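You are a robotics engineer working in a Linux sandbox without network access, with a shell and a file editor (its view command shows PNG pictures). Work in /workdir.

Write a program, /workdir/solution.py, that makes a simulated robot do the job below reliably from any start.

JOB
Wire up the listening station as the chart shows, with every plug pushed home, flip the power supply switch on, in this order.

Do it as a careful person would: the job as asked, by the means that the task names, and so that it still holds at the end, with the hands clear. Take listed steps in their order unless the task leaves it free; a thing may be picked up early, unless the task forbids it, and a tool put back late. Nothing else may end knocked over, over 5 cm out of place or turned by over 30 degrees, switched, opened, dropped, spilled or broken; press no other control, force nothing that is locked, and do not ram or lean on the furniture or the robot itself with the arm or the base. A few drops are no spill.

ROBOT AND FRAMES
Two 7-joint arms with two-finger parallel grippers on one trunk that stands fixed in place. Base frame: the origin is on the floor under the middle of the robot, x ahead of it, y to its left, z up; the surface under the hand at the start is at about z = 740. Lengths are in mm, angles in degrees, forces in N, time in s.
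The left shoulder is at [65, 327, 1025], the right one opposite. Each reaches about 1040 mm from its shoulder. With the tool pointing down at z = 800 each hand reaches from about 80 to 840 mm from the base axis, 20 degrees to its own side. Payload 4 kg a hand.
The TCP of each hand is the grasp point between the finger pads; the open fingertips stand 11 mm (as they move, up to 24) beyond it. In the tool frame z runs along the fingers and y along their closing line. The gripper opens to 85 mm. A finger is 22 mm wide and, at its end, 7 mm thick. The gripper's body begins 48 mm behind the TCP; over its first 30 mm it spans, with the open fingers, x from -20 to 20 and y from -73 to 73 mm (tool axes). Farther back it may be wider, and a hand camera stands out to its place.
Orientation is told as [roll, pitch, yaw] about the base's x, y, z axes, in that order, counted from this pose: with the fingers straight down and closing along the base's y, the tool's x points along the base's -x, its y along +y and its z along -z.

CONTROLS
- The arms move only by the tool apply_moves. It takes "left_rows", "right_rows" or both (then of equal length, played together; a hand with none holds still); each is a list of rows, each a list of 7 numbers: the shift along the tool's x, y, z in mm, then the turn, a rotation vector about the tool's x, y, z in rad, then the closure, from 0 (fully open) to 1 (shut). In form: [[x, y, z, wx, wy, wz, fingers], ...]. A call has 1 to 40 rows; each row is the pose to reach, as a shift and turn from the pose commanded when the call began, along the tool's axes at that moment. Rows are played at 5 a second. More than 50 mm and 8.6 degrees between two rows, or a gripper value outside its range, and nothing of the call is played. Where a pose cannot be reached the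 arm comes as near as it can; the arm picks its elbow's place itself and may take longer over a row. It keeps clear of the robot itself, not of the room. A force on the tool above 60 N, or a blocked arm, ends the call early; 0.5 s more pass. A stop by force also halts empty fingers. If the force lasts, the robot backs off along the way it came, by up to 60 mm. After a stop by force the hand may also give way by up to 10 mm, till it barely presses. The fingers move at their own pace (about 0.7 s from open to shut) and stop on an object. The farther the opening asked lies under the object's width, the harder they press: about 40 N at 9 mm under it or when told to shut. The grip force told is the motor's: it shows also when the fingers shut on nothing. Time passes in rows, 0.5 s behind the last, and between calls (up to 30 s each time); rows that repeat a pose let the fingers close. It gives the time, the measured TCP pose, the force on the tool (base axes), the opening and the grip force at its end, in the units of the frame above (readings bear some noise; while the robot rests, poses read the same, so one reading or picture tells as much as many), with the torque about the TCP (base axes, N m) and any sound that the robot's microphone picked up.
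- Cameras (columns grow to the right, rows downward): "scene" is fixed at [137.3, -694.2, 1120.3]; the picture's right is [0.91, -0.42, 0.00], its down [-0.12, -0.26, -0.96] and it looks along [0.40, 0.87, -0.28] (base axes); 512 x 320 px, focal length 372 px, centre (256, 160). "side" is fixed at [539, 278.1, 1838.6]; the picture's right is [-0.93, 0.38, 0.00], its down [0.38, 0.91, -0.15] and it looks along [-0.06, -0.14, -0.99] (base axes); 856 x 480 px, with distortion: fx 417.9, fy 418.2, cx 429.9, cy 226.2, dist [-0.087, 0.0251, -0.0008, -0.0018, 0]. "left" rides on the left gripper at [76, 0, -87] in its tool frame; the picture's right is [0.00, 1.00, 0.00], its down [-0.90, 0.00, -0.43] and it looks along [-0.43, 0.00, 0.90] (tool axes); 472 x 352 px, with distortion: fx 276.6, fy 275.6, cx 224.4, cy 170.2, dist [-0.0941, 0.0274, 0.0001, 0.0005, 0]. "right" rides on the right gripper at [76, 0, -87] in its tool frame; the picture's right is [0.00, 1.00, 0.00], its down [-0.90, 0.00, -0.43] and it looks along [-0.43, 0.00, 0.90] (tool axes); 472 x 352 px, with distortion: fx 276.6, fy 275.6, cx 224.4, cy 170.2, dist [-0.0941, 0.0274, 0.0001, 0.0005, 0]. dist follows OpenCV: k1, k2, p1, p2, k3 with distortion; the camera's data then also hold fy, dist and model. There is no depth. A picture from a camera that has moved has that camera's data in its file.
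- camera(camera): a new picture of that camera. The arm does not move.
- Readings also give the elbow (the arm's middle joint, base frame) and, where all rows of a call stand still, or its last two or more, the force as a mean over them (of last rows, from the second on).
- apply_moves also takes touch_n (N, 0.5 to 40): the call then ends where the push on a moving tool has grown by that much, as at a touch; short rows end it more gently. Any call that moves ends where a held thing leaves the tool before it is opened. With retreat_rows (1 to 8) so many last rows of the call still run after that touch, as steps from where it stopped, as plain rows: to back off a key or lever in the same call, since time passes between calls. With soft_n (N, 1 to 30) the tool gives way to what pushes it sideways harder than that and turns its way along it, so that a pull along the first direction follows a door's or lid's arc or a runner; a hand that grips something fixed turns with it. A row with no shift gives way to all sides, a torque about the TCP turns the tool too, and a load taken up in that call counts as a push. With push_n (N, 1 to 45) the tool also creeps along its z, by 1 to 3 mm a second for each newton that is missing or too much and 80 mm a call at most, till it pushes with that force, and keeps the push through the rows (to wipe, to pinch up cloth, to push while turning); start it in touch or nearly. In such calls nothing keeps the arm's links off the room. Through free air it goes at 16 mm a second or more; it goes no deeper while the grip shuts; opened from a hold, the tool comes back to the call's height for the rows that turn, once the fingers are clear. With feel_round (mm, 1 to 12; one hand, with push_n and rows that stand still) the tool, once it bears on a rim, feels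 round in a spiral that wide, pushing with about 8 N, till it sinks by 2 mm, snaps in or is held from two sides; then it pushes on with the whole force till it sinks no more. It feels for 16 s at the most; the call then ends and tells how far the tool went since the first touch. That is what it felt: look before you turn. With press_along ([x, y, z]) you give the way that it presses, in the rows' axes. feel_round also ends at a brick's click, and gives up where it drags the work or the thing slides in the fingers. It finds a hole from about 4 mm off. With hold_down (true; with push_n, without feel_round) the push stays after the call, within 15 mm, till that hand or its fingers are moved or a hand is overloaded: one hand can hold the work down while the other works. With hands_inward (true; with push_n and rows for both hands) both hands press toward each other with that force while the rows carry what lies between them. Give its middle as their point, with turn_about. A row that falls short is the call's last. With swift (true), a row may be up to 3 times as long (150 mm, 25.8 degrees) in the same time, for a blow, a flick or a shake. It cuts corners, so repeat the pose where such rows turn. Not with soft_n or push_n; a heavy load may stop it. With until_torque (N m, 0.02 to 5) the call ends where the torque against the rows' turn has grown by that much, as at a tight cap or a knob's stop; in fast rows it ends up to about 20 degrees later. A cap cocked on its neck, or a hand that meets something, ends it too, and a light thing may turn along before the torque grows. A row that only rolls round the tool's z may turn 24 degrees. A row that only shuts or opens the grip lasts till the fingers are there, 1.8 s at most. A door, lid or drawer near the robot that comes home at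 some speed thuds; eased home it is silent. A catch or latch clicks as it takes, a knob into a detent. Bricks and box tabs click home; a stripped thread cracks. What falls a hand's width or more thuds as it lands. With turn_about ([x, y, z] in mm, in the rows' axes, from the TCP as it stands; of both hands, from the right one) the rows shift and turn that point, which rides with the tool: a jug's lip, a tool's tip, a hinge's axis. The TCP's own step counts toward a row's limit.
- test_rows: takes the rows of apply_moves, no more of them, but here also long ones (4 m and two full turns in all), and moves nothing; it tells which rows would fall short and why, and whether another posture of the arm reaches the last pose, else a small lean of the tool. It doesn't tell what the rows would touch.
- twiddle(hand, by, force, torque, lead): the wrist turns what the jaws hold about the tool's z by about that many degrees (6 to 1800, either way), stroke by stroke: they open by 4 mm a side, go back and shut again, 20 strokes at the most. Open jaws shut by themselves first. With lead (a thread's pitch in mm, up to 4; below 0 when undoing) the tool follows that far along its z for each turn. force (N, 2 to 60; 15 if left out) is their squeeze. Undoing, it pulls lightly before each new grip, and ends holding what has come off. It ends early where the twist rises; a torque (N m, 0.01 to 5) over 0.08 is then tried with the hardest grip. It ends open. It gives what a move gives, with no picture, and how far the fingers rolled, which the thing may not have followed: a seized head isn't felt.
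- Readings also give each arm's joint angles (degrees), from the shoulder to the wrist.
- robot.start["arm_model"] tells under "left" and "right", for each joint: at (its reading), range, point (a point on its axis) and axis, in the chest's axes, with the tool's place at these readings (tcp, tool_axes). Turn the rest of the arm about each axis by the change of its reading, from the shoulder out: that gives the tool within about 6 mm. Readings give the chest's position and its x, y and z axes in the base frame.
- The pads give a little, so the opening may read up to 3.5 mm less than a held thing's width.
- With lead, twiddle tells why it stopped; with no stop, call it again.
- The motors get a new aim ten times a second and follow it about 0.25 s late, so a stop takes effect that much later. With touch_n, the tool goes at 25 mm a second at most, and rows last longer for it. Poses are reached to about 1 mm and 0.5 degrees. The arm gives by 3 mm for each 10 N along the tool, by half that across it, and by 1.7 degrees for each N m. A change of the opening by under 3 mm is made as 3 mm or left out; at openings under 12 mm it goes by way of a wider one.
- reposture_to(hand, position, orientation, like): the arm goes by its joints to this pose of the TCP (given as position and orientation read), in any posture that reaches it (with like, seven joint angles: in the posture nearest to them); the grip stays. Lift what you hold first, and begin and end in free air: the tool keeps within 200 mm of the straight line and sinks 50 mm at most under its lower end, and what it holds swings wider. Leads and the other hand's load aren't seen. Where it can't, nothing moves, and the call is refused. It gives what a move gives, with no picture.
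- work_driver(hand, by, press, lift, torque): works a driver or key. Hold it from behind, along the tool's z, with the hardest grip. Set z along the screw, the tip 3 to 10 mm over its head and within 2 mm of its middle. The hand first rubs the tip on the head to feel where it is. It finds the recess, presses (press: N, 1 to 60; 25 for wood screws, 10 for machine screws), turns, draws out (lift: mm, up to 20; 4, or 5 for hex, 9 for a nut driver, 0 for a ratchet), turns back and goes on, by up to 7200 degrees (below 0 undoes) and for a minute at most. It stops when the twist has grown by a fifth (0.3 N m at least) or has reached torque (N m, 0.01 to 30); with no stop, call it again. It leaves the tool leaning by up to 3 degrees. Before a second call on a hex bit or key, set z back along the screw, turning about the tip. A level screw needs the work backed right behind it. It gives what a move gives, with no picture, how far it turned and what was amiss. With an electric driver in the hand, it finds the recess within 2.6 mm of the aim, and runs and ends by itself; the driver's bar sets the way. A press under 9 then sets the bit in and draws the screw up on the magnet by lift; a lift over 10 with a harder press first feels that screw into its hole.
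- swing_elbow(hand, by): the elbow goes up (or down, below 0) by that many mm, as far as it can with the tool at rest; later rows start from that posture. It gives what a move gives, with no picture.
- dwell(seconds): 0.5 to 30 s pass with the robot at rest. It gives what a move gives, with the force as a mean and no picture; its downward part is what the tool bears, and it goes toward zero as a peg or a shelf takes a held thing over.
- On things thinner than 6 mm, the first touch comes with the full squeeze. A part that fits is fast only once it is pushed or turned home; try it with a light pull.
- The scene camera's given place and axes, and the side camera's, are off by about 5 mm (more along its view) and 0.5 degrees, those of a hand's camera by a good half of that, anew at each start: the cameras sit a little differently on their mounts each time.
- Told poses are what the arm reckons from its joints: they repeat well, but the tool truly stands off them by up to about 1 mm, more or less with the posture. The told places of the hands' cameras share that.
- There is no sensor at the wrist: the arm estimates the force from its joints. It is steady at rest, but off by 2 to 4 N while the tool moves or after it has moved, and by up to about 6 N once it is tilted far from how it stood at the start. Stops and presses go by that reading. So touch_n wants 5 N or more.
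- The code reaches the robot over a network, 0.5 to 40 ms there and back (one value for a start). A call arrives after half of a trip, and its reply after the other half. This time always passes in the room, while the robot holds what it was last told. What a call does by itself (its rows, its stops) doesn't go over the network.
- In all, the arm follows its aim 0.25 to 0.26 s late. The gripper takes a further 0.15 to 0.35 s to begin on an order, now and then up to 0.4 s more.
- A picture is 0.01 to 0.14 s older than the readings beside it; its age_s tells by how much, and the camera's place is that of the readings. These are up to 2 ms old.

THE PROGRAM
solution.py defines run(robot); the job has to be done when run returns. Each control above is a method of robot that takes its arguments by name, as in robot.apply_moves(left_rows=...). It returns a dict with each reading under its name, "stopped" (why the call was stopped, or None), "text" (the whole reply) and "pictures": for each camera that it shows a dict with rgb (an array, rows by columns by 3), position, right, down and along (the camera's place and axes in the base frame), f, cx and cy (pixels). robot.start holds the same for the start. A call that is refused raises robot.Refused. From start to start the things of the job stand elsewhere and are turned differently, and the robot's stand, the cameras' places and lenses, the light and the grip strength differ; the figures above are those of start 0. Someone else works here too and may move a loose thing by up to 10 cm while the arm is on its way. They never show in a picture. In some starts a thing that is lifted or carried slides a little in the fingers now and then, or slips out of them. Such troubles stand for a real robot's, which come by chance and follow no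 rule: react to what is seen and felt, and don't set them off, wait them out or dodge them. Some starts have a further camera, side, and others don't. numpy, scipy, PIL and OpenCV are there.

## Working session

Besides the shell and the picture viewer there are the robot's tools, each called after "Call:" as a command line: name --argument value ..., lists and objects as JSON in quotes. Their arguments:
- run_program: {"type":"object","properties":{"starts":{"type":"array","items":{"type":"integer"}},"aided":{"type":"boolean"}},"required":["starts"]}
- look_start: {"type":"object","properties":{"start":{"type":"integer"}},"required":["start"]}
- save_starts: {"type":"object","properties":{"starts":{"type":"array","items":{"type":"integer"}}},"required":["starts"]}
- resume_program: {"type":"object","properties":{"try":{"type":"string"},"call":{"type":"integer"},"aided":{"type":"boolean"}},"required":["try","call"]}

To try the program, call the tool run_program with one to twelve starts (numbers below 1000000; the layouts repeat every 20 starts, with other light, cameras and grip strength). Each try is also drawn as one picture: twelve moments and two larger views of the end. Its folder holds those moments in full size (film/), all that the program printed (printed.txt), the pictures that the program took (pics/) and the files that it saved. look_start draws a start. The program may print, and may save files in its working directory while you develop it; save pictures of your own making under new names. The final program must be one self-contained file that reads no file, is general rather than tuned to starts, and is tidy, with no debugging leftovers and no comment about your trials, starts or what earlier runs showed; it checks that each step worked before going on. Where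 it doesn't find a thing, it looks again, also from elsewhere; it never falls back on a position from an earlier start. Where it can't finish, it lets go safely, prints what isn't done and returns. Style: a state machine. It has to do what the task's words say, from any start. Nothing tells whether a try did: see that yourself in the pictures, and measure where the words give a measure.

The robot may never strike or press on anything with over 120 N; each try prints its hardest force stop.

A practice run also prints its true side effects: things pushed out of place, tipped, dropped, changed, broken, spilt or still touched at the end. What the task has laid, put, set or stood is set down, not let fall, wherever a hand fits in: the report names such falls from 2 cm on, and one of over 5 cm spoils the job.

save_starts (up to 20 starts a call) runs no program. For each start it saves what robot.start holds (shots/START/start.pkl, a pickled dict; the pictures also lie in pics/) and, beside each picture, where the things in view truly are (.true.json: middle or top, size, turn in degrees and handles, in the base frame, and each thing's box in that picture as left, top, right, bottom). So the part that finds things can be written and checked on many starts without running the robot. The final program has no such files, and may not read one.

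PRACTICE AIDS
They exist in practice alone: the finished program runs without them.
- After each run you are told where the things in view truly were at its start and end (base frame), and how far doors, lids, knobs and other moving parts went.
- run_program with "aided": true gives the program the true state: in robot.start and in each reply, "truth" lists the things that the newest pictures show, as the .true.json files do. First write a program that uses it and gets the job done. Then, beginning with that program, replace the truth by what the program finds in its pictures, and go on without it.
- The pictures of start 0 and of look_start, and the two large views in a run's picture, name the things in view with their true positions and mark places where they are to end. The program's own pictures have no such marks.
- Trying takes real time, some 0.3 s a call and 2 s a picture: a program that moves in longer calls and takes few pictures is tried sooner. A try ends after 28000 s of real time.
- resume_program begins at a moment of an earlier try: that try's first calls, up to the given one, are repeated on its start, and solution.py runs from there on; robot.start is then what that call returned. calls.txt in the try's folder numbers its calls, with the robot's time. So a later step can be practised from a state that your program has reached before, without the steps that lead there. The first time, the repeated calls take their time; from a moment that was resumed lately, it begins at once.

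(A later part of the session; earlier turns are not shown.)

View /workdir/dev/m_scene_a.png

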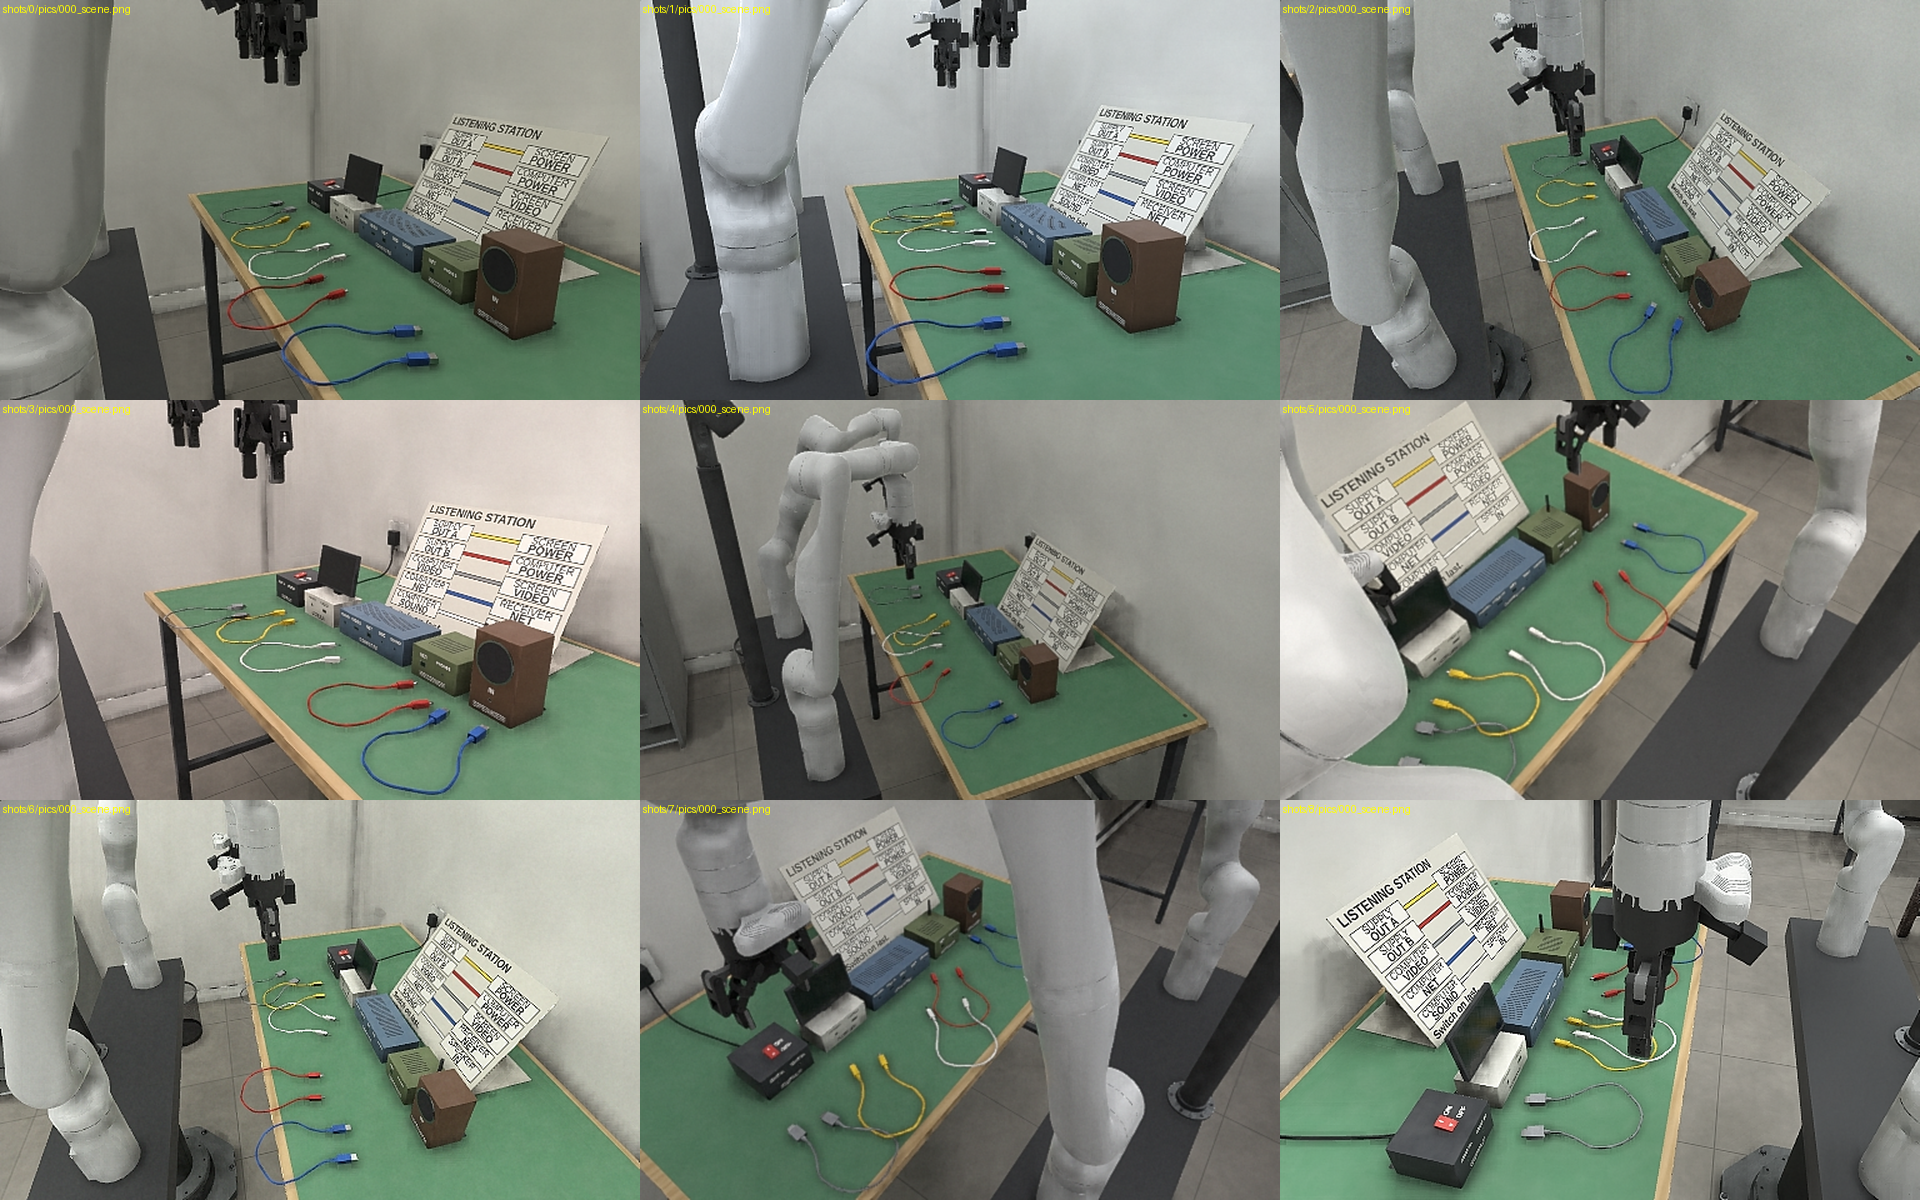

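View /workdir/dev/m_side_a.png

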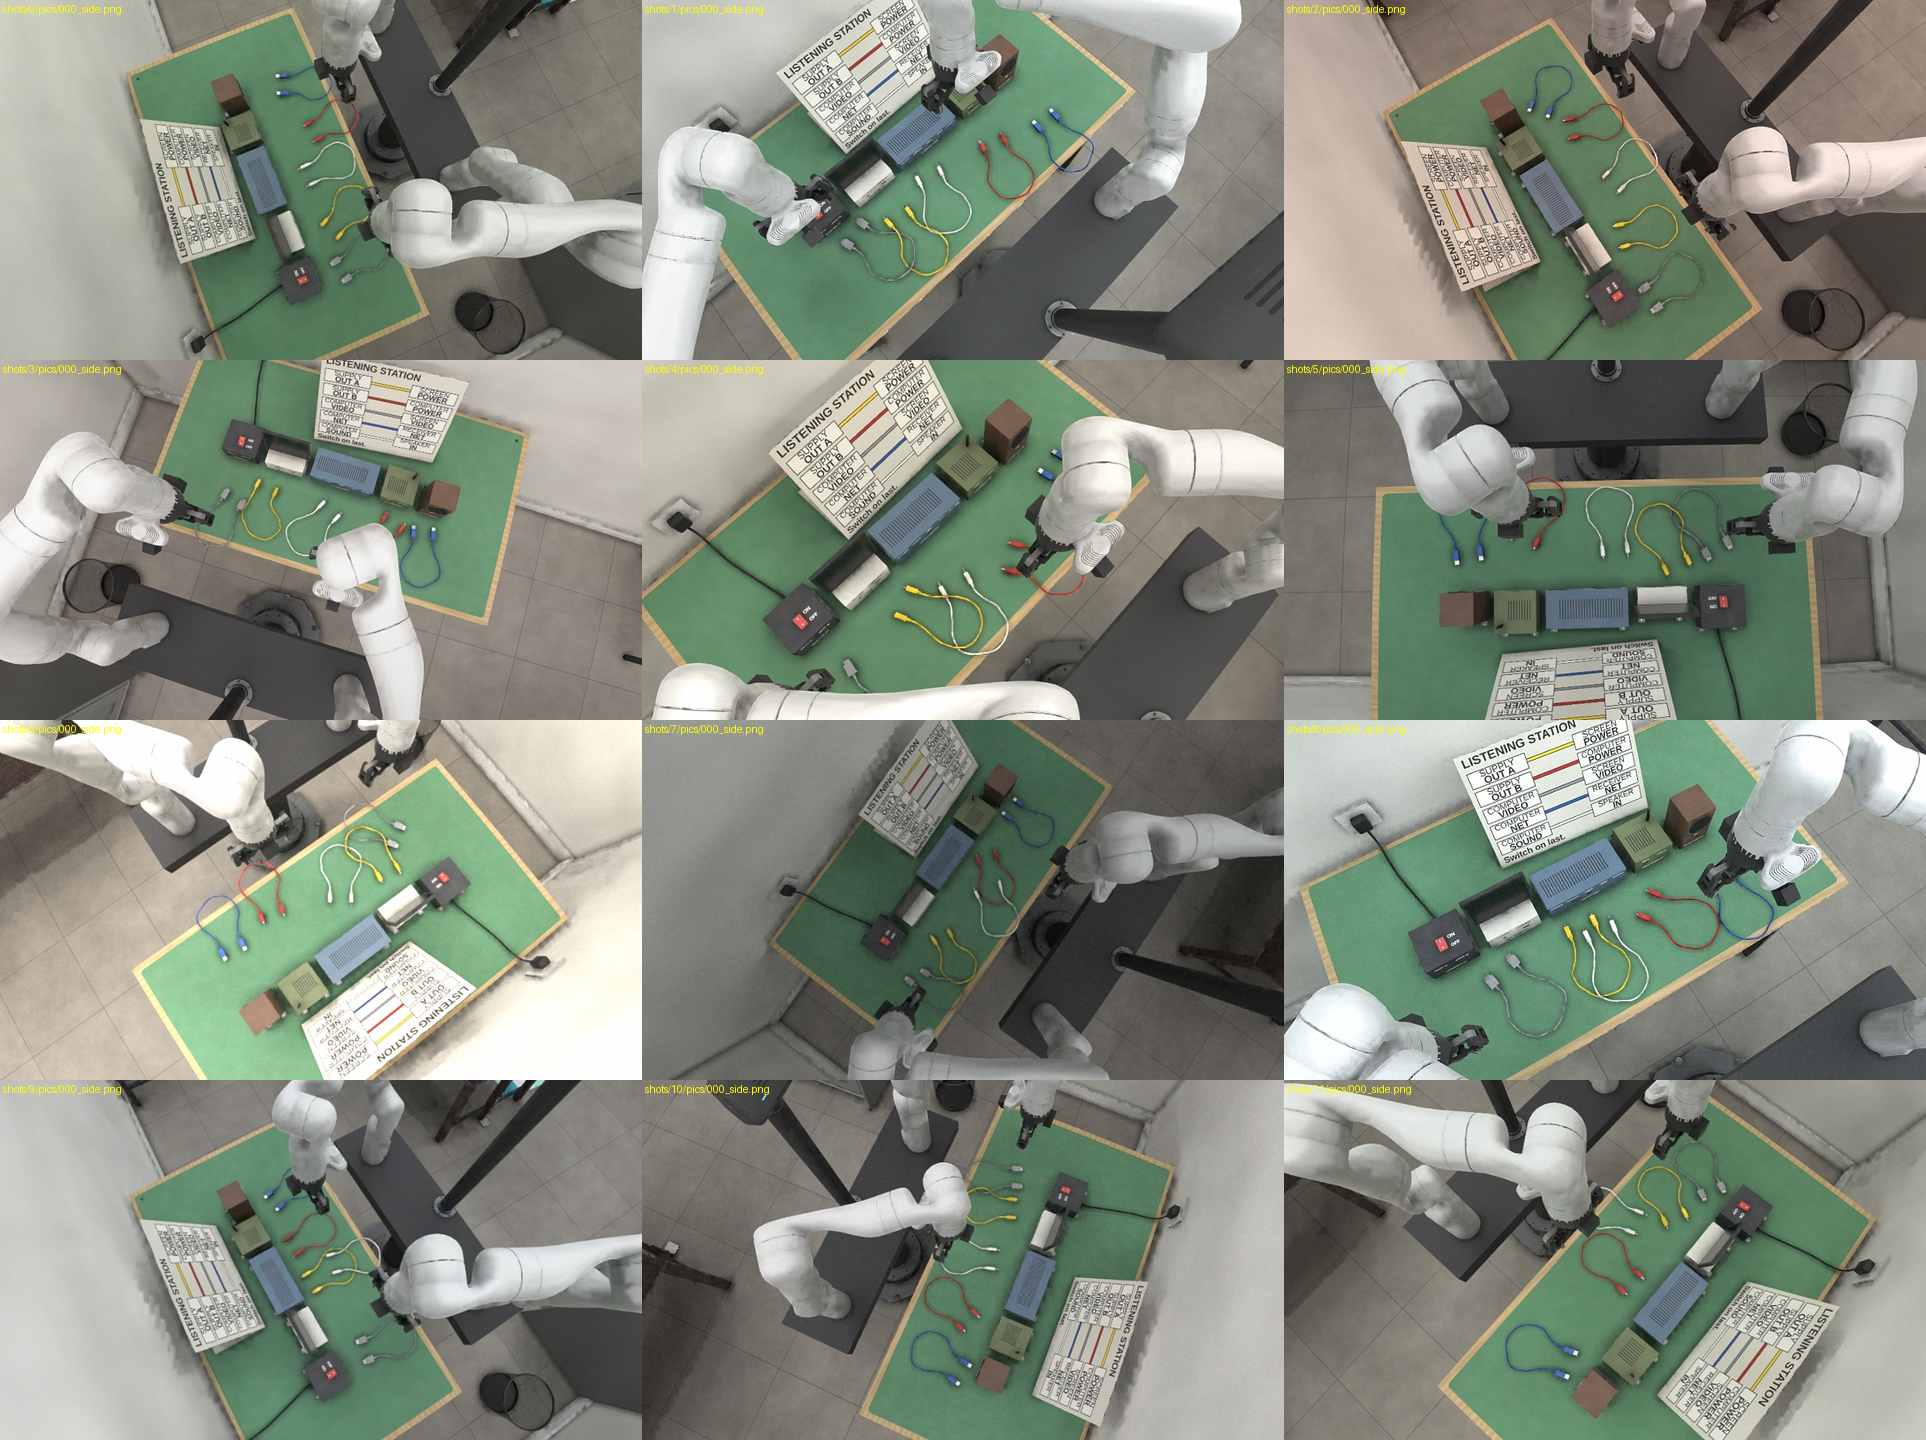

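```bash
cd /workdir; python3 - <<'EOF'
import json,pickle,glob
for s in range(20):
    th={}
    for f in glob.glob(f'shots/{s}/pics/*.true.json'):
        for t in json.load(open(f))['things']:
            th[(t['name'],tuple(t['centre']))]=t
    st=pickle.load(open(f'shots/{s}/start.pkl','rb'))
    sw=[t for k,t in th.items() if 'switch' in k[0]]
    print(s,'sw',sw[0]['centre'] if sw else None, sw[0]['axis'] if sw else None, sw[0]['now'] if sw else None,'L',st['left_position'],st['left_orientation'],'R',st['right_position'],'ch',st['chest position'], list(st['pictures']))
    print('    ',' | '.join(f"{k[0][:3]} {int(t['centre'][0])},{int(t['centre'][1])},{int(t['centre'][2])} {int(t['yaw']+90)}" + ('' if t['tilt']==90 else f" t{t['tilt']}") for k,t in sorted(th.items()) if 'plug' in k[0]))
    p=st['pictures']['left']; q=st['pictures']['right']
    print('     cam',p['rgb'].shape,p['f'],p.get('dist'),q['rgb'].shape,q['f'], set(k[0] for k in th if 'plug' not in k[0] and 'lead' not in k[0]))
EOF
```

```text
0 sw [672.0, 435.0, 804.0] [0.0, 1.0, 0.0] -12.0 L [430.3, 332.1, 1144.0] [0.0, 0.0, 0.1] R [376.2, -15.0, 1104.4] ch [0.0, -0.0, 1025.0] ['scene', 'right', 'left', 'side']
     blu 474,-259,746 -19 | blu 496,-195,746 -19 | gre 538,496,745 11 | gre 551,429,745 11 | red 446,16,746 8 | red 456,-51,746 8 | whi 525,155,745 4 | whi 530,87,745 4 | yel 509,355,746 27 | yel 539,294,746 27
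     cam (352, 472, 3) 276.6 [-0.0941  0.0274  0.0001  0.0005  0.    ] (352, 472, 3) 276.6 {'power supply switch'}
1 sw [572.0, 285.0, 804.0] [0.0, 1.0, 0.0] -12.0 L [473.5, 267.2, 1057.9] [-0.1, -0.1, 0.0] R [448.4, -103.6, 1108.4] ch [-0.2, 0.1, 1024.7] ['scene', 'right', 'left', 'side']
     blu 349,-412,746 -7 | blu 357,-344,746 -7 | gre 468,280,745 16 | gre 486,215,745 14 | red 402,-244,746 -18 | red 423,-179,746 -18 | whi 456,-42,745 -17 | whi 477,23,745 -16 | yel 425,101,746 -7 t88 | yel 439,162,746 3 t88
     cam (352, 472, 3) 276.6 [-0.0941  0.0274  0.0001  0.0005  0.    ] (352, 472, 3) 276.6 {'power supply switch'}
2 sw [672.0, 235.0, 804.0] [0.0, 1.0, 0.0] -12.0 L [431.9, 158.5, 1116.4] [0.1, 0.0, 0.0] R [418.6, -190.7, 1131.1] ch [0.0, 0.0, 1025.1] ['scene', 'right', 'left', 'side']
     blu 534,-381,746 37 | blu 575,-436,746 37 | gre 590,265,745 0 | gre 591,333,745 0 | red 494,-321,746 -19 | red 516,-256,746 -19 | whi 484,-25,745 13 | whi 499,-91,745 13 | yel 551,66,746 -18 | yel 572,131,746 -18
     cam (352, 472, 3) 276.6 [-0.0941  0.0274  0.0001  0.0005  0.    ] (352, 472, 3) 276.6 {'power supply switch'}
3 sw [722.0, 235.0, 804.0] [0.0, 1.0, 0.0] -12.0 L [425.3, 175.2, 1146.7] [0.0, 0.0, 0.1] R [423.6, -177.5, 1107.9] ch [-0.0, -0.1, 1024.8] ['scene', 'right', 'left', 'side']
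     blu 607,-394,746 11 | blu 620,-461,746 11 | gre 526,184,745 -16 | gre 545,250,745 -16 | red 608,-352,746 -20 | red 631,-288,746 -20 | whi 582,-136,745 -26 | whi 611,-74,745 -26 | yel 604,87,746 -8 | yel 614,154,746 -8
     cam (352, 472, 3) 276.6 [-0.0941  0.0274  0.0001  0.0005  0.    ] (352, 472, 3) 276.6 {'power supply switch'}
4 sw [672.0, 385.0, 804.0] [0.0, 1.0, 0.0] -12.0 L [473.2, 431.2, 1072.6] [-0.1, 0.0, 0.1] R [374.0, -32.3, 1079.4] ch [-0.1, -0.2, 1024.8] ['scene', 'right', 'left', 'side']
     blu 534,-291,746 9 | blu 545,-358,746 9 | gre 529,382,745 -14 | gre 546,447,745 -14 | red 428,-41,746 31 | red 463,-99,746 31 | whi 490,42,745 -16 | whi 509,108,745 -16 | yel 534,219,746 24 | yel 562,157,746 24
     cam (352, 472, 3) 276.6 [-0.0941  0.0274  0.0001  0.0005  0.    ] (352, 472, 3) 276.6 {'power supply switch'}
5 sw [622.0, 285.0, 804.0] [0.0, 1.0, 0.0] -12.0 L [465.0, 281.8, 1084.0] [0.0, -0.1, 0.1] R [430.2, -162.6, 1132.2] ch [0.1, 0.2, 1024.9] ['scene', 'right', 'left', 'side']
     blu 473,-360,746 9 | blu 484,-428,746 9 | gre 461,320,745 27 | gre 491,259,746 27 t89 | red 424,-267,746 -23 | red 451,-205,746 -23 | whi 473,44,745 6 | whi 480,-24,745 6 | yel 508,209,746 23 | yel 535,146,746 22
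     cam (352, 472, 3) 276.6 [-0.0941  0.0274  0.0001  0.0005  0.    ] (352, 472, 3) 276.6 {'power supply switch'}
6 sw [722.0, 235.0, 804.0] [0.0, 1.0, 0.0] -12.0 L [424.4, 176.3, 1061.0] [0.0, 0.0, 0.1] R [429.1, -165.3, 1097.2] ch [-0.2, 0.1, 1024.7] ['scene', 'right', 'left', 'side']
     blu 507,-450,746 -9 | blu 517,-383,746 -9 | gre 500,250,745 31 | gre 535,192,745 31 | red 487,-289,746 -13 | red 501,-222,746 -13 | whi 563,-79,745 -36 | whi 603,-24,745 -36 | yel 599,91,746 -8 | yel 608,158,746 -8
     cam (352, 472, 3) 276.6 [-0.0941  0.0274  0.0001  0.0005  0.    ] (352, 472, 3) 276.6 {'power supply switch'}
7 sw [672.0, 435.0, 804.0] [0.0, 1.0, 0.0] -12.0 L [486.0, 474.8, 1091.9] [0.0, 0.0, 0.0] R [375.9, -17.1, 1133.8] ch [0.1, -0.0, 1024.7] ['scene', 'right', 'left', 'side']
     blu 586,-247,746 -4 | blu 590,-179,746 -4 | gre 495,453,746 8 t87 | gre 524,511,745 -1 | red 545,-39,746 -35 | red 584,16,746 -35 | whi 467,41,746 -40 t87 | whi 516,119,745 -28 | yel 510,290,746 -27 | yel 540,344,746 -22
     cam (352, 472, 3) 276.6 [-0.0941  0.0274  0.0001  0.0005  0.    ] (352, 472, 3) 276.6 {'power supply switch'}
8 sw [722.0, 435.0, 804.0] [0.0, 1.0, 0.0] -12.0 L [427.9, 446.0, 1088.3] [-0.2, -0.2, 0.1] R [453.4, -76.6, 1119.8] ch [0.2, -0.1, 1024.7] ['scene', 'right', 'left', 'side']
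     blu 562,-270,746 -2 | blu 565,-202,746 -2 | gre 605,378,745 16 | gre 624,313,745 16 | red 567,-8,746 37 | red 607,-63,746 37 | whi 587,67,745 -7 | whi 595,135,745 -3 | yel 619,101,746 -6 | yel 625,169,746 -5
     cam (352, 472, 3) 276.6 [-0.0941  0.0274  0.0001  0.0005  0.    ] (352, 472, 3) 276.6 {'power supply switch'}
9 sw [622.0, 285.0, 804.0] [0.0, 1.0, 0.0] -12.0 L [423.5, 179.5, 1135.1] [0.0, 0.0, 0.0] R [435.2, -149.1, 1089.6] ch [0.1, 0.2, 1024.7] ['scene', 'right', 'left', 'side']
     blu 485,-315,746 12 | blu 499,-381,746 12 | gre 478,251,745 -11 | gre 491,318,745 -11 | red 518,-123,746 5 | red 523,-191,746 5 | whi 423,-60,746 -16 t88 | whi 436,5,746 -15 t88 | yel 528,27,746 3 | yel 530,-41,746 2
     cam (352, 472, 3) 276.6 [-0.0941  0.0274  0.0001  0.0005  0.    ] (352, 472, 3) 276.6 {'power supply switch'}
10 sw [622.0, 335.0, 804.0] [0.0, 1.0, 0.0] -12.0 L [441.2, 317.4, 1108.9] [-0.1, -0.1, 0.2] R [371.6, -59.3, 1157.2] ch [-0.1, 0.1, 1024.8] ['scene', 'right', 'left', 'side']
     blu 517,-399,746 -11 | blu 529,-332,746 -11 | gre 433,368,745 20 | gre 456,304,746 20 | red 470,-233,746 -22 | red 496,-170,746 -22 | whi 469,56,745 17 | whi 489,-9,745 17 | yel 464,253,746 18 | yel 485,188,746 17
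     cam (352, 472, 3) 276.6 [-0.0941  0.0274  0.0001  0.0005  0.    ] (352, 472, 3) 276.6 {'power supply switch'}
11 sw [672.0, 235.0, 804.0] [0.0, 1.0, 0.0] -12.0 L [442.6, 125.4, 1059.6] [0.0, 0.0, 0.0] R [420.8, -185.1, 1125.1] ch [0.1, 0.0, 1024.7] ['scene', 'right', 'left', 'side']
     blu 549,-401,746 20 | blu 573,-465,746 20 | gre 551,212,745 -28 | gre 582,273,745 -28 | red 551,-176,746 -6 | red 558,-108,746 -6 | whi 441,42,745 17 | whi 461,-23,745 17 | yel 519,67,746 -27 | yel 550,127,746 -27
     cam (352, 472, 3) 276.6 [-0.0941  0.0274  0.0001  0.0005  0.    ] (352, 472, 3) 276.6 {'power supply switch'}
12 sw [722.0, 385.0, 804.0] [0.0, 1.0, 0.0] -12.0 L [372.7, 268.8, 1164.9] [0.0, 0.0, 0.0] R [445.9, -113.0, 1084.8] ch [-0.1, 0.0, 1024.7] ['scene', 'right', 'left', 'side']
     blu 568,-276,746 -35 | blu 606,-220,746 -34 | gre 493,316,745 1 | gre 495,248,745 1 | red 506,-77,746 8 | red 515,-144,746 5 | whi 585,93,745 21 | whi 610,30,745 21 | yel 568,246,746 -8 | yel 578,314,746 -8
     cam (352, 472, 3) 276.6 [-0.0941  0.0274  0.0001  0.0005  0.    ] (352, 472, 3) 276.6 {'power supply switch'}
13 sw [622.0, 335.0, 804.0] [0.0, 1.0, 0.0] -12.0 L [440.6, 318.6, 1082.1] [-0.1, -0.1, 0.0] R [448.9, -98.2, 1056.0] ch [0.0, 0.1, 1024.7] ['scene', 'right', 'left', 'side']
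     blu 524,-355,746 11 | blu 537,-422,746 11 | gre 493,274,745 -20 | gre 516,338,745 -20 | red 441,-171,746 29 | red 474,-230,746 29 | whi 404,58,745 26 | whi 434,-4,745 26 | yel 507,175,746 9 | yel 517,108,746 9
     cam (352, 472, 3) 276.6 [-0.0941  0.0274  0.0001  0.0005  0.    ] (352, 472, 3) 276.6 {'power supply switch'}
14 sw [672.0, 385.0, 804.0] [0.0, 1.0, 0.0] -12.0 L [425.7, 337.3, 1132.5] [0.0, 0.0, -0.1] R [366.6, -87.3, 1157.0] ch [-0.0, -0.0, 1024.8] ['scene', 'right', 'left', 'side']
     blu 469,-223,746 23 | blu 495,-286,746 23 | gre 478,315,745 -16 | gre 497,380,745 -16 | red 574,-123,746 -5 | red 580,-55,746 -5 | whi 545,43,745 -8 | whi 555,110,745 -8 | yel 522,204,746 -26 | yel 551,265,746 -26
     cam (352, 472, 3) 276.6 [-0.0941  0.0274  0.0001  0.0005  0.    ] (352, 472, 3) 276.6 {'power supply switch'}
15 sw [522.0, 235.0, 804.0] [0.0, 1.0, 0.0] -12.0 L [441.7, 129.0, 1130.0] [0.0, 0.0, 0.1] R [351.1, -135.2, 1155.0] ch [-0.0, 0.0, 1024.6] ['scene', 'right', 'left', 'side']
     blu 341,-385,746 29 | blu 374,-445,746 29 | gre 393,316,745 17 | gre 413,251,745 17 | red 360,-272,746 -23 | red 387,-209,746 -23 | whi 371,-20,745 8 | whi 373,-87,745 0 | yel 388,144,746 24 | yel 416,89,746 23
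     cam (352, 472, 3) 276.6 [-0.0941  0.0274  0.0001  0.0005  0.    ] (352, 472, 3) 276.6 {'power supply switch'}
16 sw [572.0, 335.0, 804.0] [0.0, 1.0, 0.0] -12.0 L [456.5, 295.2, 1107.4] [0.0, 0.0, 0.0] R [373.5, -44.3, 1085.9] ch [0.0, 0.0, 1024.6] ['scene', 'right', 'left', 'side']
     blu 475,-301,746 2 | blu 478,-369,746 2 | gre 418,318,745 -14 | gre 435,384,745 -14 | red 415,-212,746 -18 | red 435,-147,746 -18 | whi 467,88,745 -5 | whi 469,18,745 1 | yel 417,251,746 26 | yel 446,189,746 25
     cam (352, 472, 3) 276.6 [-0.0941  0.0274  0.0001  0.0005  0.    ] (352, 472, 3) 276.6 {'power supply switch'}
17 sw [572.0, 385.0, 804.0] [0.0, 1.0, 0.0] -12.0 L [495.5, 383.7, 1086.1] [0.0, 0.0, 0.0] R [376.3, -4.9, 1088.0] ch [0.0, -0.1, 1024.8] ['scene', 'right', 'left', 'side']
     blu 342,-276,746 36 | blu 382,-330,746 36 | gre 405,384,745 -24 | gre 433,446,745 -24 | red 373,-92,746 4 | red 378,-160,746 4 | whi 369,114,745 9 | whi 379,47,745 9 | yel 453,237,746 -23 | yel 479,299,746 -23
     cam (352, 472, 3) 276.6 [-0.0941  0.0274  0.0001  0.0005  0.    ] (352, 472, 3) 276.6 {'power supply switch'}
18 sw [622.0, 335.0, 804.0] [0.0, 1.0, 0.0] -12.0 L [407.2, 213.5, 1104.9] [0.0, 0.0, 0.1] R [438.7, -138.7, 1083.6] ch [-0.1, 0.1, 1024.8] ['scene', 'right', 'left', 'side']
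     blu 388,-201,747 27 t89 | blu 418,-262,746 26 | gre 474,300,745 -1 | gre 488,373,745 8 | red 509,-218,746 -5 | red 515,-151,746 -5 | whi 512,-95,745 -9 | whi 523,-28,745 -9 | yel 459,126,746 -26 | yel 488,187,746 -22
     cam (352, 472, 3) 276.6 [-0.0941  0.0274  0.0001  0.0005  0.    ] (352, 472, 3) 276.6 {'power supply switch'}
19 sw [672.0, 235.0, 804.0] [0.0, 1.0, 0.0] -12.0 L [431.9, 157.0, 1120.3] [0.0, -0.2, 0.0] R [417.8, -191.8, 1145.9] ch [-0.0, 0.1, 1024.9] ['scene', 'right', 'left', 'side']
     blu 519,-433,746 16 | blu 538,-498,746 16 | gre 468,176,745 -11 | gre 481,243,745 -11 | red 455,-292,746 -15 | red 473,-227,746 -15 | whi 492,-28,745 5 | whi 498,-96,745 5 | yel 535,106,746 24 | yel 563,44,746 24
     cam (352, 472, 3) 276.6 [-0.0941  0.0274  0.0001  0.0005  0.    ] (352, 472, 3) 276.6 {'power supply switch'}
```

View /workdir/dev/m_right_a.png

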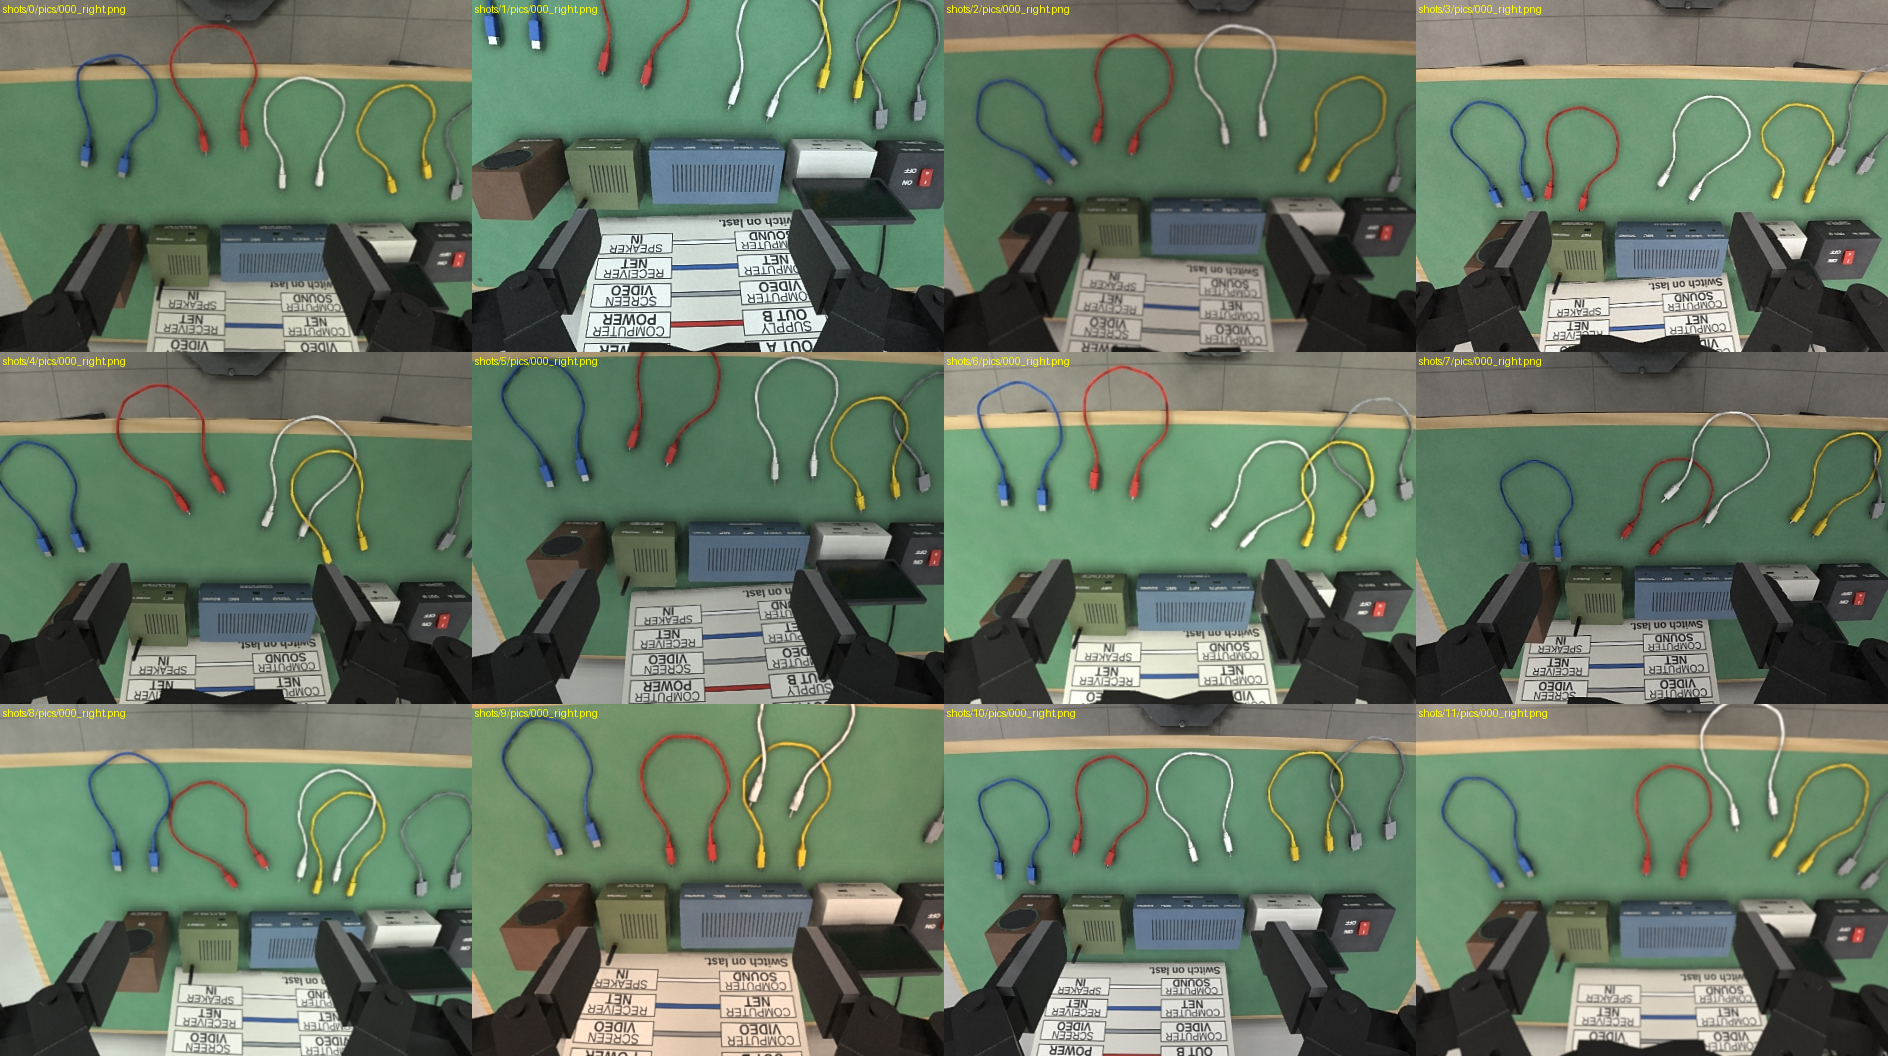

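```bash
cd /workdir; cat > dev/base.py <<'EOF'
import numpy as np, cv2, pickle, time
from scipy.spatial.transform import Rotation as Rot, Slerp
R0=np.diag([-1.,1.,-1.])
def rpy(r,p,y): return Rot.from_euler('xyz',[r,p,y],degrees=True).as_matrix()@R0
class Arm:
    def __init__(s,robot,hand,state):
        s.r=robot; s.h=hand; s.st=state; s.grip=1-min(85,state['last'][hand+'_opening'])/85
    @property
    def p(s): return np.array(s.st['last'][s.h+'_position'],float)
    @property
    def R(s): return rpy(*s.st['last'][s.h+'_orientation'])
    @property
    def F(s): return np.array(s.st['last'][s.h+'_wrist_force'],float)
    def rows(s,p,R,grip=None,step=40,ang=7,hold=0):
        p0,Ra=s.p,s.R
        if R is None: R=Ra
        g=s.grip if grip is None else grip
        d=Ra.T@(np.array(p,float)-p0); w=Rot.from_matrix(Ra.T@R).as_rotvec()
        n=int(max(1,np.ceil(np.linalg.norm(d)/step),np.ceil(np.degrees(np.linalg.norm(w))/ang)))
        rows=[[*(d*k/n),*(w*k/n),g] for k in range(1,n+1)]
        rows+= [rows[-1]]*hold
        s.grip=g
        return [[float(v) for v in r] for r in rows]
    def go(s,p,R=None,grip=None,step=40,ang=7,hold=0,**kw):
        t=time.time()
        r=s.r.apply_moves(**{s.h+'_rows':s.rows(p,R,grip,step,ang,hold)},**kw)
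        s.st['last']=r
        print(s.h,'go',np.round(p,1),'->',r[s.h+'_position'],r[s.h+'_orientation'],'F',r[s.h+'_wrist_force'],'op',r[s.h+'_opening'],r['stopped'],list(r.get('pictures',{})),'t',r['time'],'%.1fs'%(time.time()-t))
        return r
    def look(s,name=None,cam=None):
        r=s.r.camera(camera=cam or s.h); pic=r['pictures'][cam or s.h]
        if name:
            d=dict(pic); d['tcp']=s.p; d['R']=s.R; d['opening']=s.st['last'][s.h+'_opening']; d['hand']=s.h
            pickle.dump(d,open(name+'.pkl','wb'))
        return pic
EOF
cat dev/base.py > solution.py; cat >> solution.py <<'EOF'
def run(robot):
    st={'last':robot.start}
    L=Arm(robot,'left',st); Rr=Arm(robot,'right',st)
    r=Rr.go([400,-250,1000],rpy(0,-20,0))
    print(r['text']); print([k for k in r])
    r=robot.camera(camera='right'); print(r['text']); print([k for k in r])
    for i,y in enumerate([435,370,300,235,170,100]):
        L.go([570,y,830],rpy(0,-35,0),grip=0); L.look(f'L{i}')
    for i,y in enumerate([100,170,235,300,370,435]):
        L.go([590,y,800],rpy(0,-35,0),grip=0); L.look(f'Lc{i}')
    L.go([500,435,950],rpy(0,-10,0)); L.look('Lh')
    for i,y in enumerate([-160,-100,-30,40,100,160]):
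        Rr.go([570,y,830],rpy(0,-35,0),grip=0); Rr.look(f'R{i}')
    for i,y in enumerate([160,100,40,-30,-100,-160]):
        Rr.go([590,y,800],rpy(0,-35,0),grip=0); Rr.look(f'Rc{i}')
    Rr.go([500,0,950],rpy(0,-35,0)); Rr.look('Rh')
    robot.camera(camera='scene')
EOF
```

```text
(no output)
```

Call:
run_program --starts '[0]' --aided true

```text
start 0: the program ran to its end; ended at 34 s after 55 calls; force stops 0; side effects: none; picture: runs/002_start0/film.png
truly, at the start (base frame, mm): yellow lead middle [426.0, 275.0, 742.0]; yellow plug middle [509.0, 355.0, 746.0], turned -63.0 degrees; yellow plug middle [539.0, 294.0, 746.0], turned -63.0 degrees; red lead middle [342.0, -33.0, 741.0]; red plug middle [446.0, 16.0, 746.0], turned -82.0 degrees; red plug middle [456.0, -51.0, 746.0], turned -82.0 degrees; grey lead middle [437.0, 442.0, 742.0]; grey plug middle [538.0, 496.0, 745.0], turned -79.0 degrees; grey plug middle [551.0, 429.0, 745.0], turned -79.0 degrees; blue lead middle [379.0, -190.0, 743.0]; blue plug middle [496.0, -195.0, 746.0], turned -109.0 degrees; blue plug middle [474.0, -259.0, 746.0], turned -109.0 degrees; white lead middle [415.0, 113.0, 742.0]; white plug middle [525.0, 155.0, 745.0], turned -86.0 degrees; white plug middle [530.0, 87.0, 745.0], turned -86.0 degrees; power supply switch middle [672.0, 435.0, 804.0], turned to -12.0 degrees (shut -12.0, open 12.0)
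truly, at the end (base frame, mm): yellow lead middle [426.0, 275.0, 742.0]; yellow plug middle [509.0, 355.0, 746.0], turned -63.0 degrees; yellow plug middle [539.0, 294.0, 746.0], turned -63.0 degrees; red lead middle [342.0, -33.0, 741.0]; red plug middle [446.0, 16.0, 746.0], turned -82.0 degrees; red plug middle [456.0, -51.0, 746.0], turned -82.0 degrees; grey lead middle [437.0, 442.0, 742.0]; grey plug middle [538.0, 496.0, 745.0], turned -79.0 degrees; grey plug middle [551.0, 429.0, 745.0], turned -79.0 degrees; blue lead middle [379.0, -190.0, 743.0]; blue plug middle [496.0, -195.0, 746.0], turned -109.0 degrees; blue plug middle [474.0, -259.0, 746.0], turned -109.0 degrees; white lead middle [415.0, 113.0, 742.0]; white plug middle [525.0, 155.0, 745.0], turned -86.0 degrees; white plug middle [530.0, 87.0, 745.0], turned -86.0 degrees; power supply switch middle [672.0, 435.0, 804.0], turned to -12.0 degrees (shut -12.0, open 12.0)
truly, parts that move: power supply switch turns from -12 (shut) to 12 (open) degrees: -12 at the start, -12 to -12 on the way, -12 at the end
go [570 170 830] -> [569.8, 170.2, 829.4] [-0.1, -35.0, 0.0] F [0.7, -1.0, -1.2] op 85.3 None [] t 9.4 0.6s
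left go [570 100 830] -> [570.4, 99.6, 830.9] [-0.1, -35.0, 0.1] F [-1.0, -0.7, -2.3] op 85.3 None [] t 10.3 0.5s
left go [590 100 800] -> [590.0, 100.0, 800.0] [-0.2, -35.0, 0.0] F [-0.6, -1.5, -2.8] op 85.3 None [] t 11.1 0.4s
left go [590 170 800] -> [589.9, 170.2, 800.5] [-0.2, -35.0, 0.1] F [0.2, -0.7, -1.9] op 85.3 None [] t 12.1 0.5s
left go [590 235 800] -> [589.5, 235.1, 799.5] [0.1, -34.9, 0.1] F [0.9, -1.6, -3.0] op 85.3 None [] t 13.0 0.5s
left go [590 300 800] -> [590.6, 299.5, 800.3] [0.1, -34.9, -0.2] F [0.3, -3.0, -2.8] op 85.3 None [] t 14.0 0.6s
left go [590 370 800] -> [589.9, 371.3, 800.3] [0.1, -35.3, -0.1] F [0.5, -0.8, -1.3] op 85.3 None [] t 15.2 0.7s
left go [590 435 800] -> [589.2, 434.0, 799.7] [-0.1, -35.3, 0.0] F [0.5, -1.0, -1.8] op 85.3 None [] t 16.1 0.6s
left go [500 435 950] -> [501.2, 434.0, 951.3] [-0.2, -9.8, 0.2] F [0.8, 1.9, -1.4] op 85.3 None [] t 18.9 1.7s
right go [ 570 -160  830] -> [570.6, -159.9, 829.7] [0.0, -34.7, 0.0] F [1.1, 0.6, 1.6] op 85.3 None [] t 20.9 1.2s
right go [ 570 -100  830] -> [569.9, -99.4, 831.1] [0.0, -35.3, -0.4] F [2.8, -0.8, 1.5] op 85.3 None [] t 21.8 0.6s
right go [570 -30 830] -> [570.9, -31.1, 829.8] [0.1, -34.9, 0.0] F [2.8, -1.2, 2.6] op 85.3 None [] t 22.8 0.6s
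right go [570  40 830] -> [568.7, 40.4, 829.7] [0.1, -34.9, 0.0] F [1.7, -0.4, 1.6] op 85.3 None [] t 23.7 0.5s
right go [570 100 830] -> [571.1, 98.9, 830.2] [-0.1, -35.1, -0.1] F [3.1, -1.1, 1.3] op 85.3 None [] t 24.7 0.5s
right go [570 160 830] -> [569.1, 160.9, 829.4] [-0.3, -35.3, 0.1] F [1.3, -0.8, 3.7] op 85.3 None [] t 25.7 0.5s
right go [590 160 800] -> [589.8, 159.4, 800.7] [0.1, -34.8, 0.4] F [1.0, 0.7, 1.5] op 85.3 None [] t 26.6 0.5s
right go [590 100 800] -> [589.9, 100.4, 800.0] [0.3, -34.9, 0.0] F [2.7, 0.8, 2.6] op 85.3 None [] t 27.5 0.6s
right go [590  40 800] -> [589.5, 40.4, 800.9] [0.2, -34.8, -0.5] F [1.5, 0.4, 0.9] op 85.3 None [] t 28.5 0.7s
right go [590 -30 800] -> [590.3, -30.2, 799.5] [-0.1, -35.3, 0.1] F [1.8, 1.2, 2.0] op 85.3 None [] t 29.6 0.7s
right go [ 590 -100  800] -> [589.2, -100.3, 800.2] [-0.1, -35.3, 0.1] F [2.7, -1.0, 2.0] op 85.3 None [] t 30.7 0.7s
right go [ 590 -160  800] -> [590.8, -159.5, 799.5] [0.3, -34.8, 0.0] F [0.6, 0.3, 2.2] op 85.3 None [] t 31.7 0.6s
right go [500   0 950] -> [500.0, 1.1, 949.6] [-0.2, -34.7, -0.2] F [3.0, -0.4, 2.5] op 85.3 None [] t 33.5 1.2s
```

```bash
cd /workdir; ls runs/002_start0 runs/002_start0/*/ | head -120; head -60 runs/002_start0/printed.txt; head -5 runs/002_start0/calls.txt; ls
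```

```text
runs/002_start0:
L0.pkl
L1.pkl
L2.pkl
L3.pkl
L4.pkl
L5.pkl
Lc0.pkl
Lc1.pkl
Lc2.pkl
Lc3.pkl
Lc4.pkl
Lc5.pkl
Lh.pkl
R0.pkl
R1.pkl
R2.pkl
R3.pkl
R4.pkl
R5.pkl
Rc0.pkl
Rc1.pkl
Rc2.pkl
Rc3.pkl
Rc4.pkl
Rc5.pkl
Rh.pkl
calls.txt
film
film.png
pics
printed.txt
solution.py

runs/002_start0/film/:
00_0s.png
01_5s.png
02_5s.png
03_11s.png
04_16s.png
05_22s.png
06_22s.png
07_28s.png
08_33s.png
09_34s.png
10_34s.png
11_34s.png

runs/002_start0/pics/:
000_left.json
000_left.png
000_right.json
000_right.png
000_scene.json
000_scene.png
000_side.json
000_side.png
002_right.json
002_right.png
005_left.json
005_left.png
007_left.json
007_left.png
009_left.json
009_left.png
011_left.json
011_left.png
013_left.json
013_left.png
015_left.json
015_left.png
018_left.json
018_left.png
020_left.json
020_left.png
022_left.json
022_left.png
024_left.json
024_left.png
026_left.json
026_left.png
029_left.json
029_left.png
031_left.json
031_left.png
033_right.json
033_right.png
036_right.json
036_right.png
038_right.json
038_right.png
040_right.json
040_right.png
042_right.json
042_right.png
044_right.json
044_right.png
046_right.json
046_right.png
049_right.json
049_right.png
051_right.json
051_right.png
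053_right.json
053_right.png
055_right.json
055_right.png
057_right.json
057_right.png
060_right.json
060_right.png
061_scene.json
061_scene.png
right go [ 400 -250 1000] -> [399.8, -250.4, 1000.1] [0.0, -20.1, 0.1] F [0.1, -0.5, 1.4] op 85.3 None [] t 2.1 1.3s
time: 2.1
left_position: [430.3, 332.1, 1144.0]
left_orientation: [0.0, 0.0, 0.1]
left_wrist_force: [-0.2, -0.1, -0.1]
left_torque: [0.01, -0.03, -0.06]
left_opening: 85.3
left_grasp_force: 0.1
left_joint angles: [119.1, -26.1, 87.8, 81.9, 26.4, 98.2, 152.4]
left_elbow: [157.0, 481.1, 1405.0]
right_position: [399.8, -250.4, 1000.1]
right_orientation: [0.0, -20.1, 0.1]
right_wrist_force: [0.1, -0.5, 1.4]
right_torque: [0.01, 0.12, 0.08]
right_opening: 85.3
right_grasp_force: 0.2
right_joint angles: [27.6, -4.0, 8.6, 123.3, 10.4, 42.1, 154.5]
right_elbow: [36.9, -347.9, 1444.9]
right joints allow a turn about the tool's z of: [330.0, -20.0]
chest position: [-0.1, -0.0, 1025.0]
chest axes: [[1.0, -0.0001, 0.0], [0.0001, 1.0, 0.0], [0.0, 0.0, 1.0]]
['stopped', 'text', 'time', 'left_position', 'left_orientation', 'left_wrist_force', 'left_torque', 'left_opening', 'left_grasp_force', 'left_joint angles', 'left_elbow', 'right_position', 'right_orientation', 'right_wrist_force', 'right_torque', 'right_opening', 'right_grasp_force', 'right_joint angles', 'right_elbow', "right joints allow a turn about the tool's z of", 'chest position', 'chest axes', 'truth', 'pictures']
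taken
['stopped', 'text', 'taken', 'truth', 'pictures']
left go [570 435 830] -> [570.6, 434.5, 830.4] [-0.1, -35.0, -0.1] F [1.4, -0.9, -0.6] op 85.3 None [] t 5.4 2.0s
left go [570 370 830] -> [569.9, 370.4, 829.6] [0.0, -35.1, 0.0] F [-0.6, 0.2, -2.4] op 85.3 None [] t 6.5 0.6s
left go [570 300 830] -> [569.8, 300.3, 829.7] [0.1, -35.1, 0.0] F [1.6, -1.6, -1.6] op 85.3 None [] t 7.4 0.6s
left go [570 235 830] -> [570.2, 234.6, 830.3] [0.3, -34.8, -0.1] F [1.2, -2.2, -3.3] op 85.3 None [] t 8.4 0.6s
left go [570 170 830] -> [569.8, 170.2, 829.4] [-0.1, -35.0, 0.0] F [0.7, -1.0, -1.2] op 85.3 None [] t 9.4 0.6s
left go [570 100 830] -> [570.4, 99.6, 830.9] [-0.1, -35.0, 0.1] F [-1.0, -0.7, -2.3] op 85.3 None [] t 10.3 0.5s
left go [590 100 800] -> [590.0, 100.0, 800.0] [-0.2, -35.0, 0.0] F [-0.6, -1.5, -2.8] op 85.3 None [] t 11.1 0.4s
left go [590 170 800] -> [589.9, 170.2, 800.5] [-0.2, -35.0, 0.1] F [0.2, -0.7, -1.9] op 85.3 None [] t 12.1 0.5s
left go [590 235 800] -> [589.5, 235.1, 799.5] [0.1, -34.9, 0.1] F [0.9, -1.6, -3.0] op 85.3 None [] t 13.0 0.5s
left go [590 300 800] -> [590.6, 299.5, 800.3] [0.1, -34.9, -0.2] F [0.3, -3.0, -2.8] op 85.3 None [] t 14.0 0.6s
left go [590 370 800] -> [589.9, 371.3, 800.3] [0.1, -35.3, -0.1] F [0.5, -0.8, -1.3] op 85.3 None [] t 15.2 0.7s
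left go [590 435 800] -> [589.2, 434.0, 799.7] [-0.1, -35.3, 0.0] F [0.5, -1.0, -1.8] op 85.3 None [] t 16.1 0.6s
left go [500 435 950] -> [501.2, 434.0, 951.3] [-0.2, -9.8, 0.2] F [0.8, 1.9, -1.4] op 85.3 None [] t 18.9 1.7s
right go [ 570 -160  830] -> [570.6, -159.9, 829.7] [0.0, -34.7, 0.0] F [1.1, 0.6, 1.6] op 85.3 None [] t 20.9 1.2s
right go [ 570 -100  830] -> [569.9, -99.4, 831.1] [0.0, -35.3, -0.4] F [2.8, -0.8, 1.5] op 85.3 None [] t 21.8 0.6s
right go [570 -30 830] -> [570.9, -31.1, 829.8] [0.1, -34.9, 0.0] F [2.8, -1.2, 2.6] op 85.3 None [] t 22.8 0.6s
right go [570  40 830] -> [568.7, 40.4, 829.7] [0.1, -34.9, 0.0] F [1.7, -0.4, 1.6] op 85.3 None [] t 23.7 0.5s
right go [570 100 830] -> [571.1, 98.9, 830.2] [-0.1, -35.1, -0.1] F [3.1, -1.1, 1.3] op 85.3 None [] t 24.7 0.5s
right go [570 160 830] -> [569.1, 160.9, 829.4] [-0.3, -35.3, 0.1] F [1.3, -0.8, 3.7] op 85.3 None [] t 25.7 0.5s
right go [590 160 800] -> [589.8, 159.4, 800.7] [0.1, -34.8, 0.4] F [1.0, 0.7, 1.5] op 85.3 None [] t 26.6 0.5s
right go [590 100 800] -> [589.9, 100.4, 800.0] [0.3, -34.9, 0.0] F [2.7, 0.8, 2.6] op 85.3 None [] t 27.5 0.6s
right go [590  40 800] -> [589.5, 40.4, 800.9] [0.2, -34.8, -0.5] F [1.5, 0.4, 0.9] op 85.3 None [] t 28.5 0.7s
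right go [590 -30 800] -> [590.3, -30.2, 799.5] [-0.1, -35.3, 0.1] F [1.8, 1.2, 2.0] op 85.3 None [] t 29.6 0.7s
right go [ 590 -100  800] -> [589.2, -100.3, 800.2] [-0.1, -35.3, 0.1] F [2.7, -1.0, 2.0] op 85.3 None [] t 30.7 0.7s
right go [ 590 -160  800] -> [590.8, -159.5, 799.5] [0.3, -34.8, 0.0] F [0.6, 0.3, 2.2] op 85.3 None [] t 31.7 0.6s
right go [500   0 950] -> [500.0, 1.1, 949.6] [-0.2, -34.7, -0.2] F [3.0, -0.4, 2.5] op 85.3 None [] t 33.5 1.2s
1 2.1 s apply_moves
2 2.2 s camera
3 5.4 s apply_moves
4 5.4 s camera
5 6.5 s apply_moves
dev
pics
runs
shots
solution.py
start0
```

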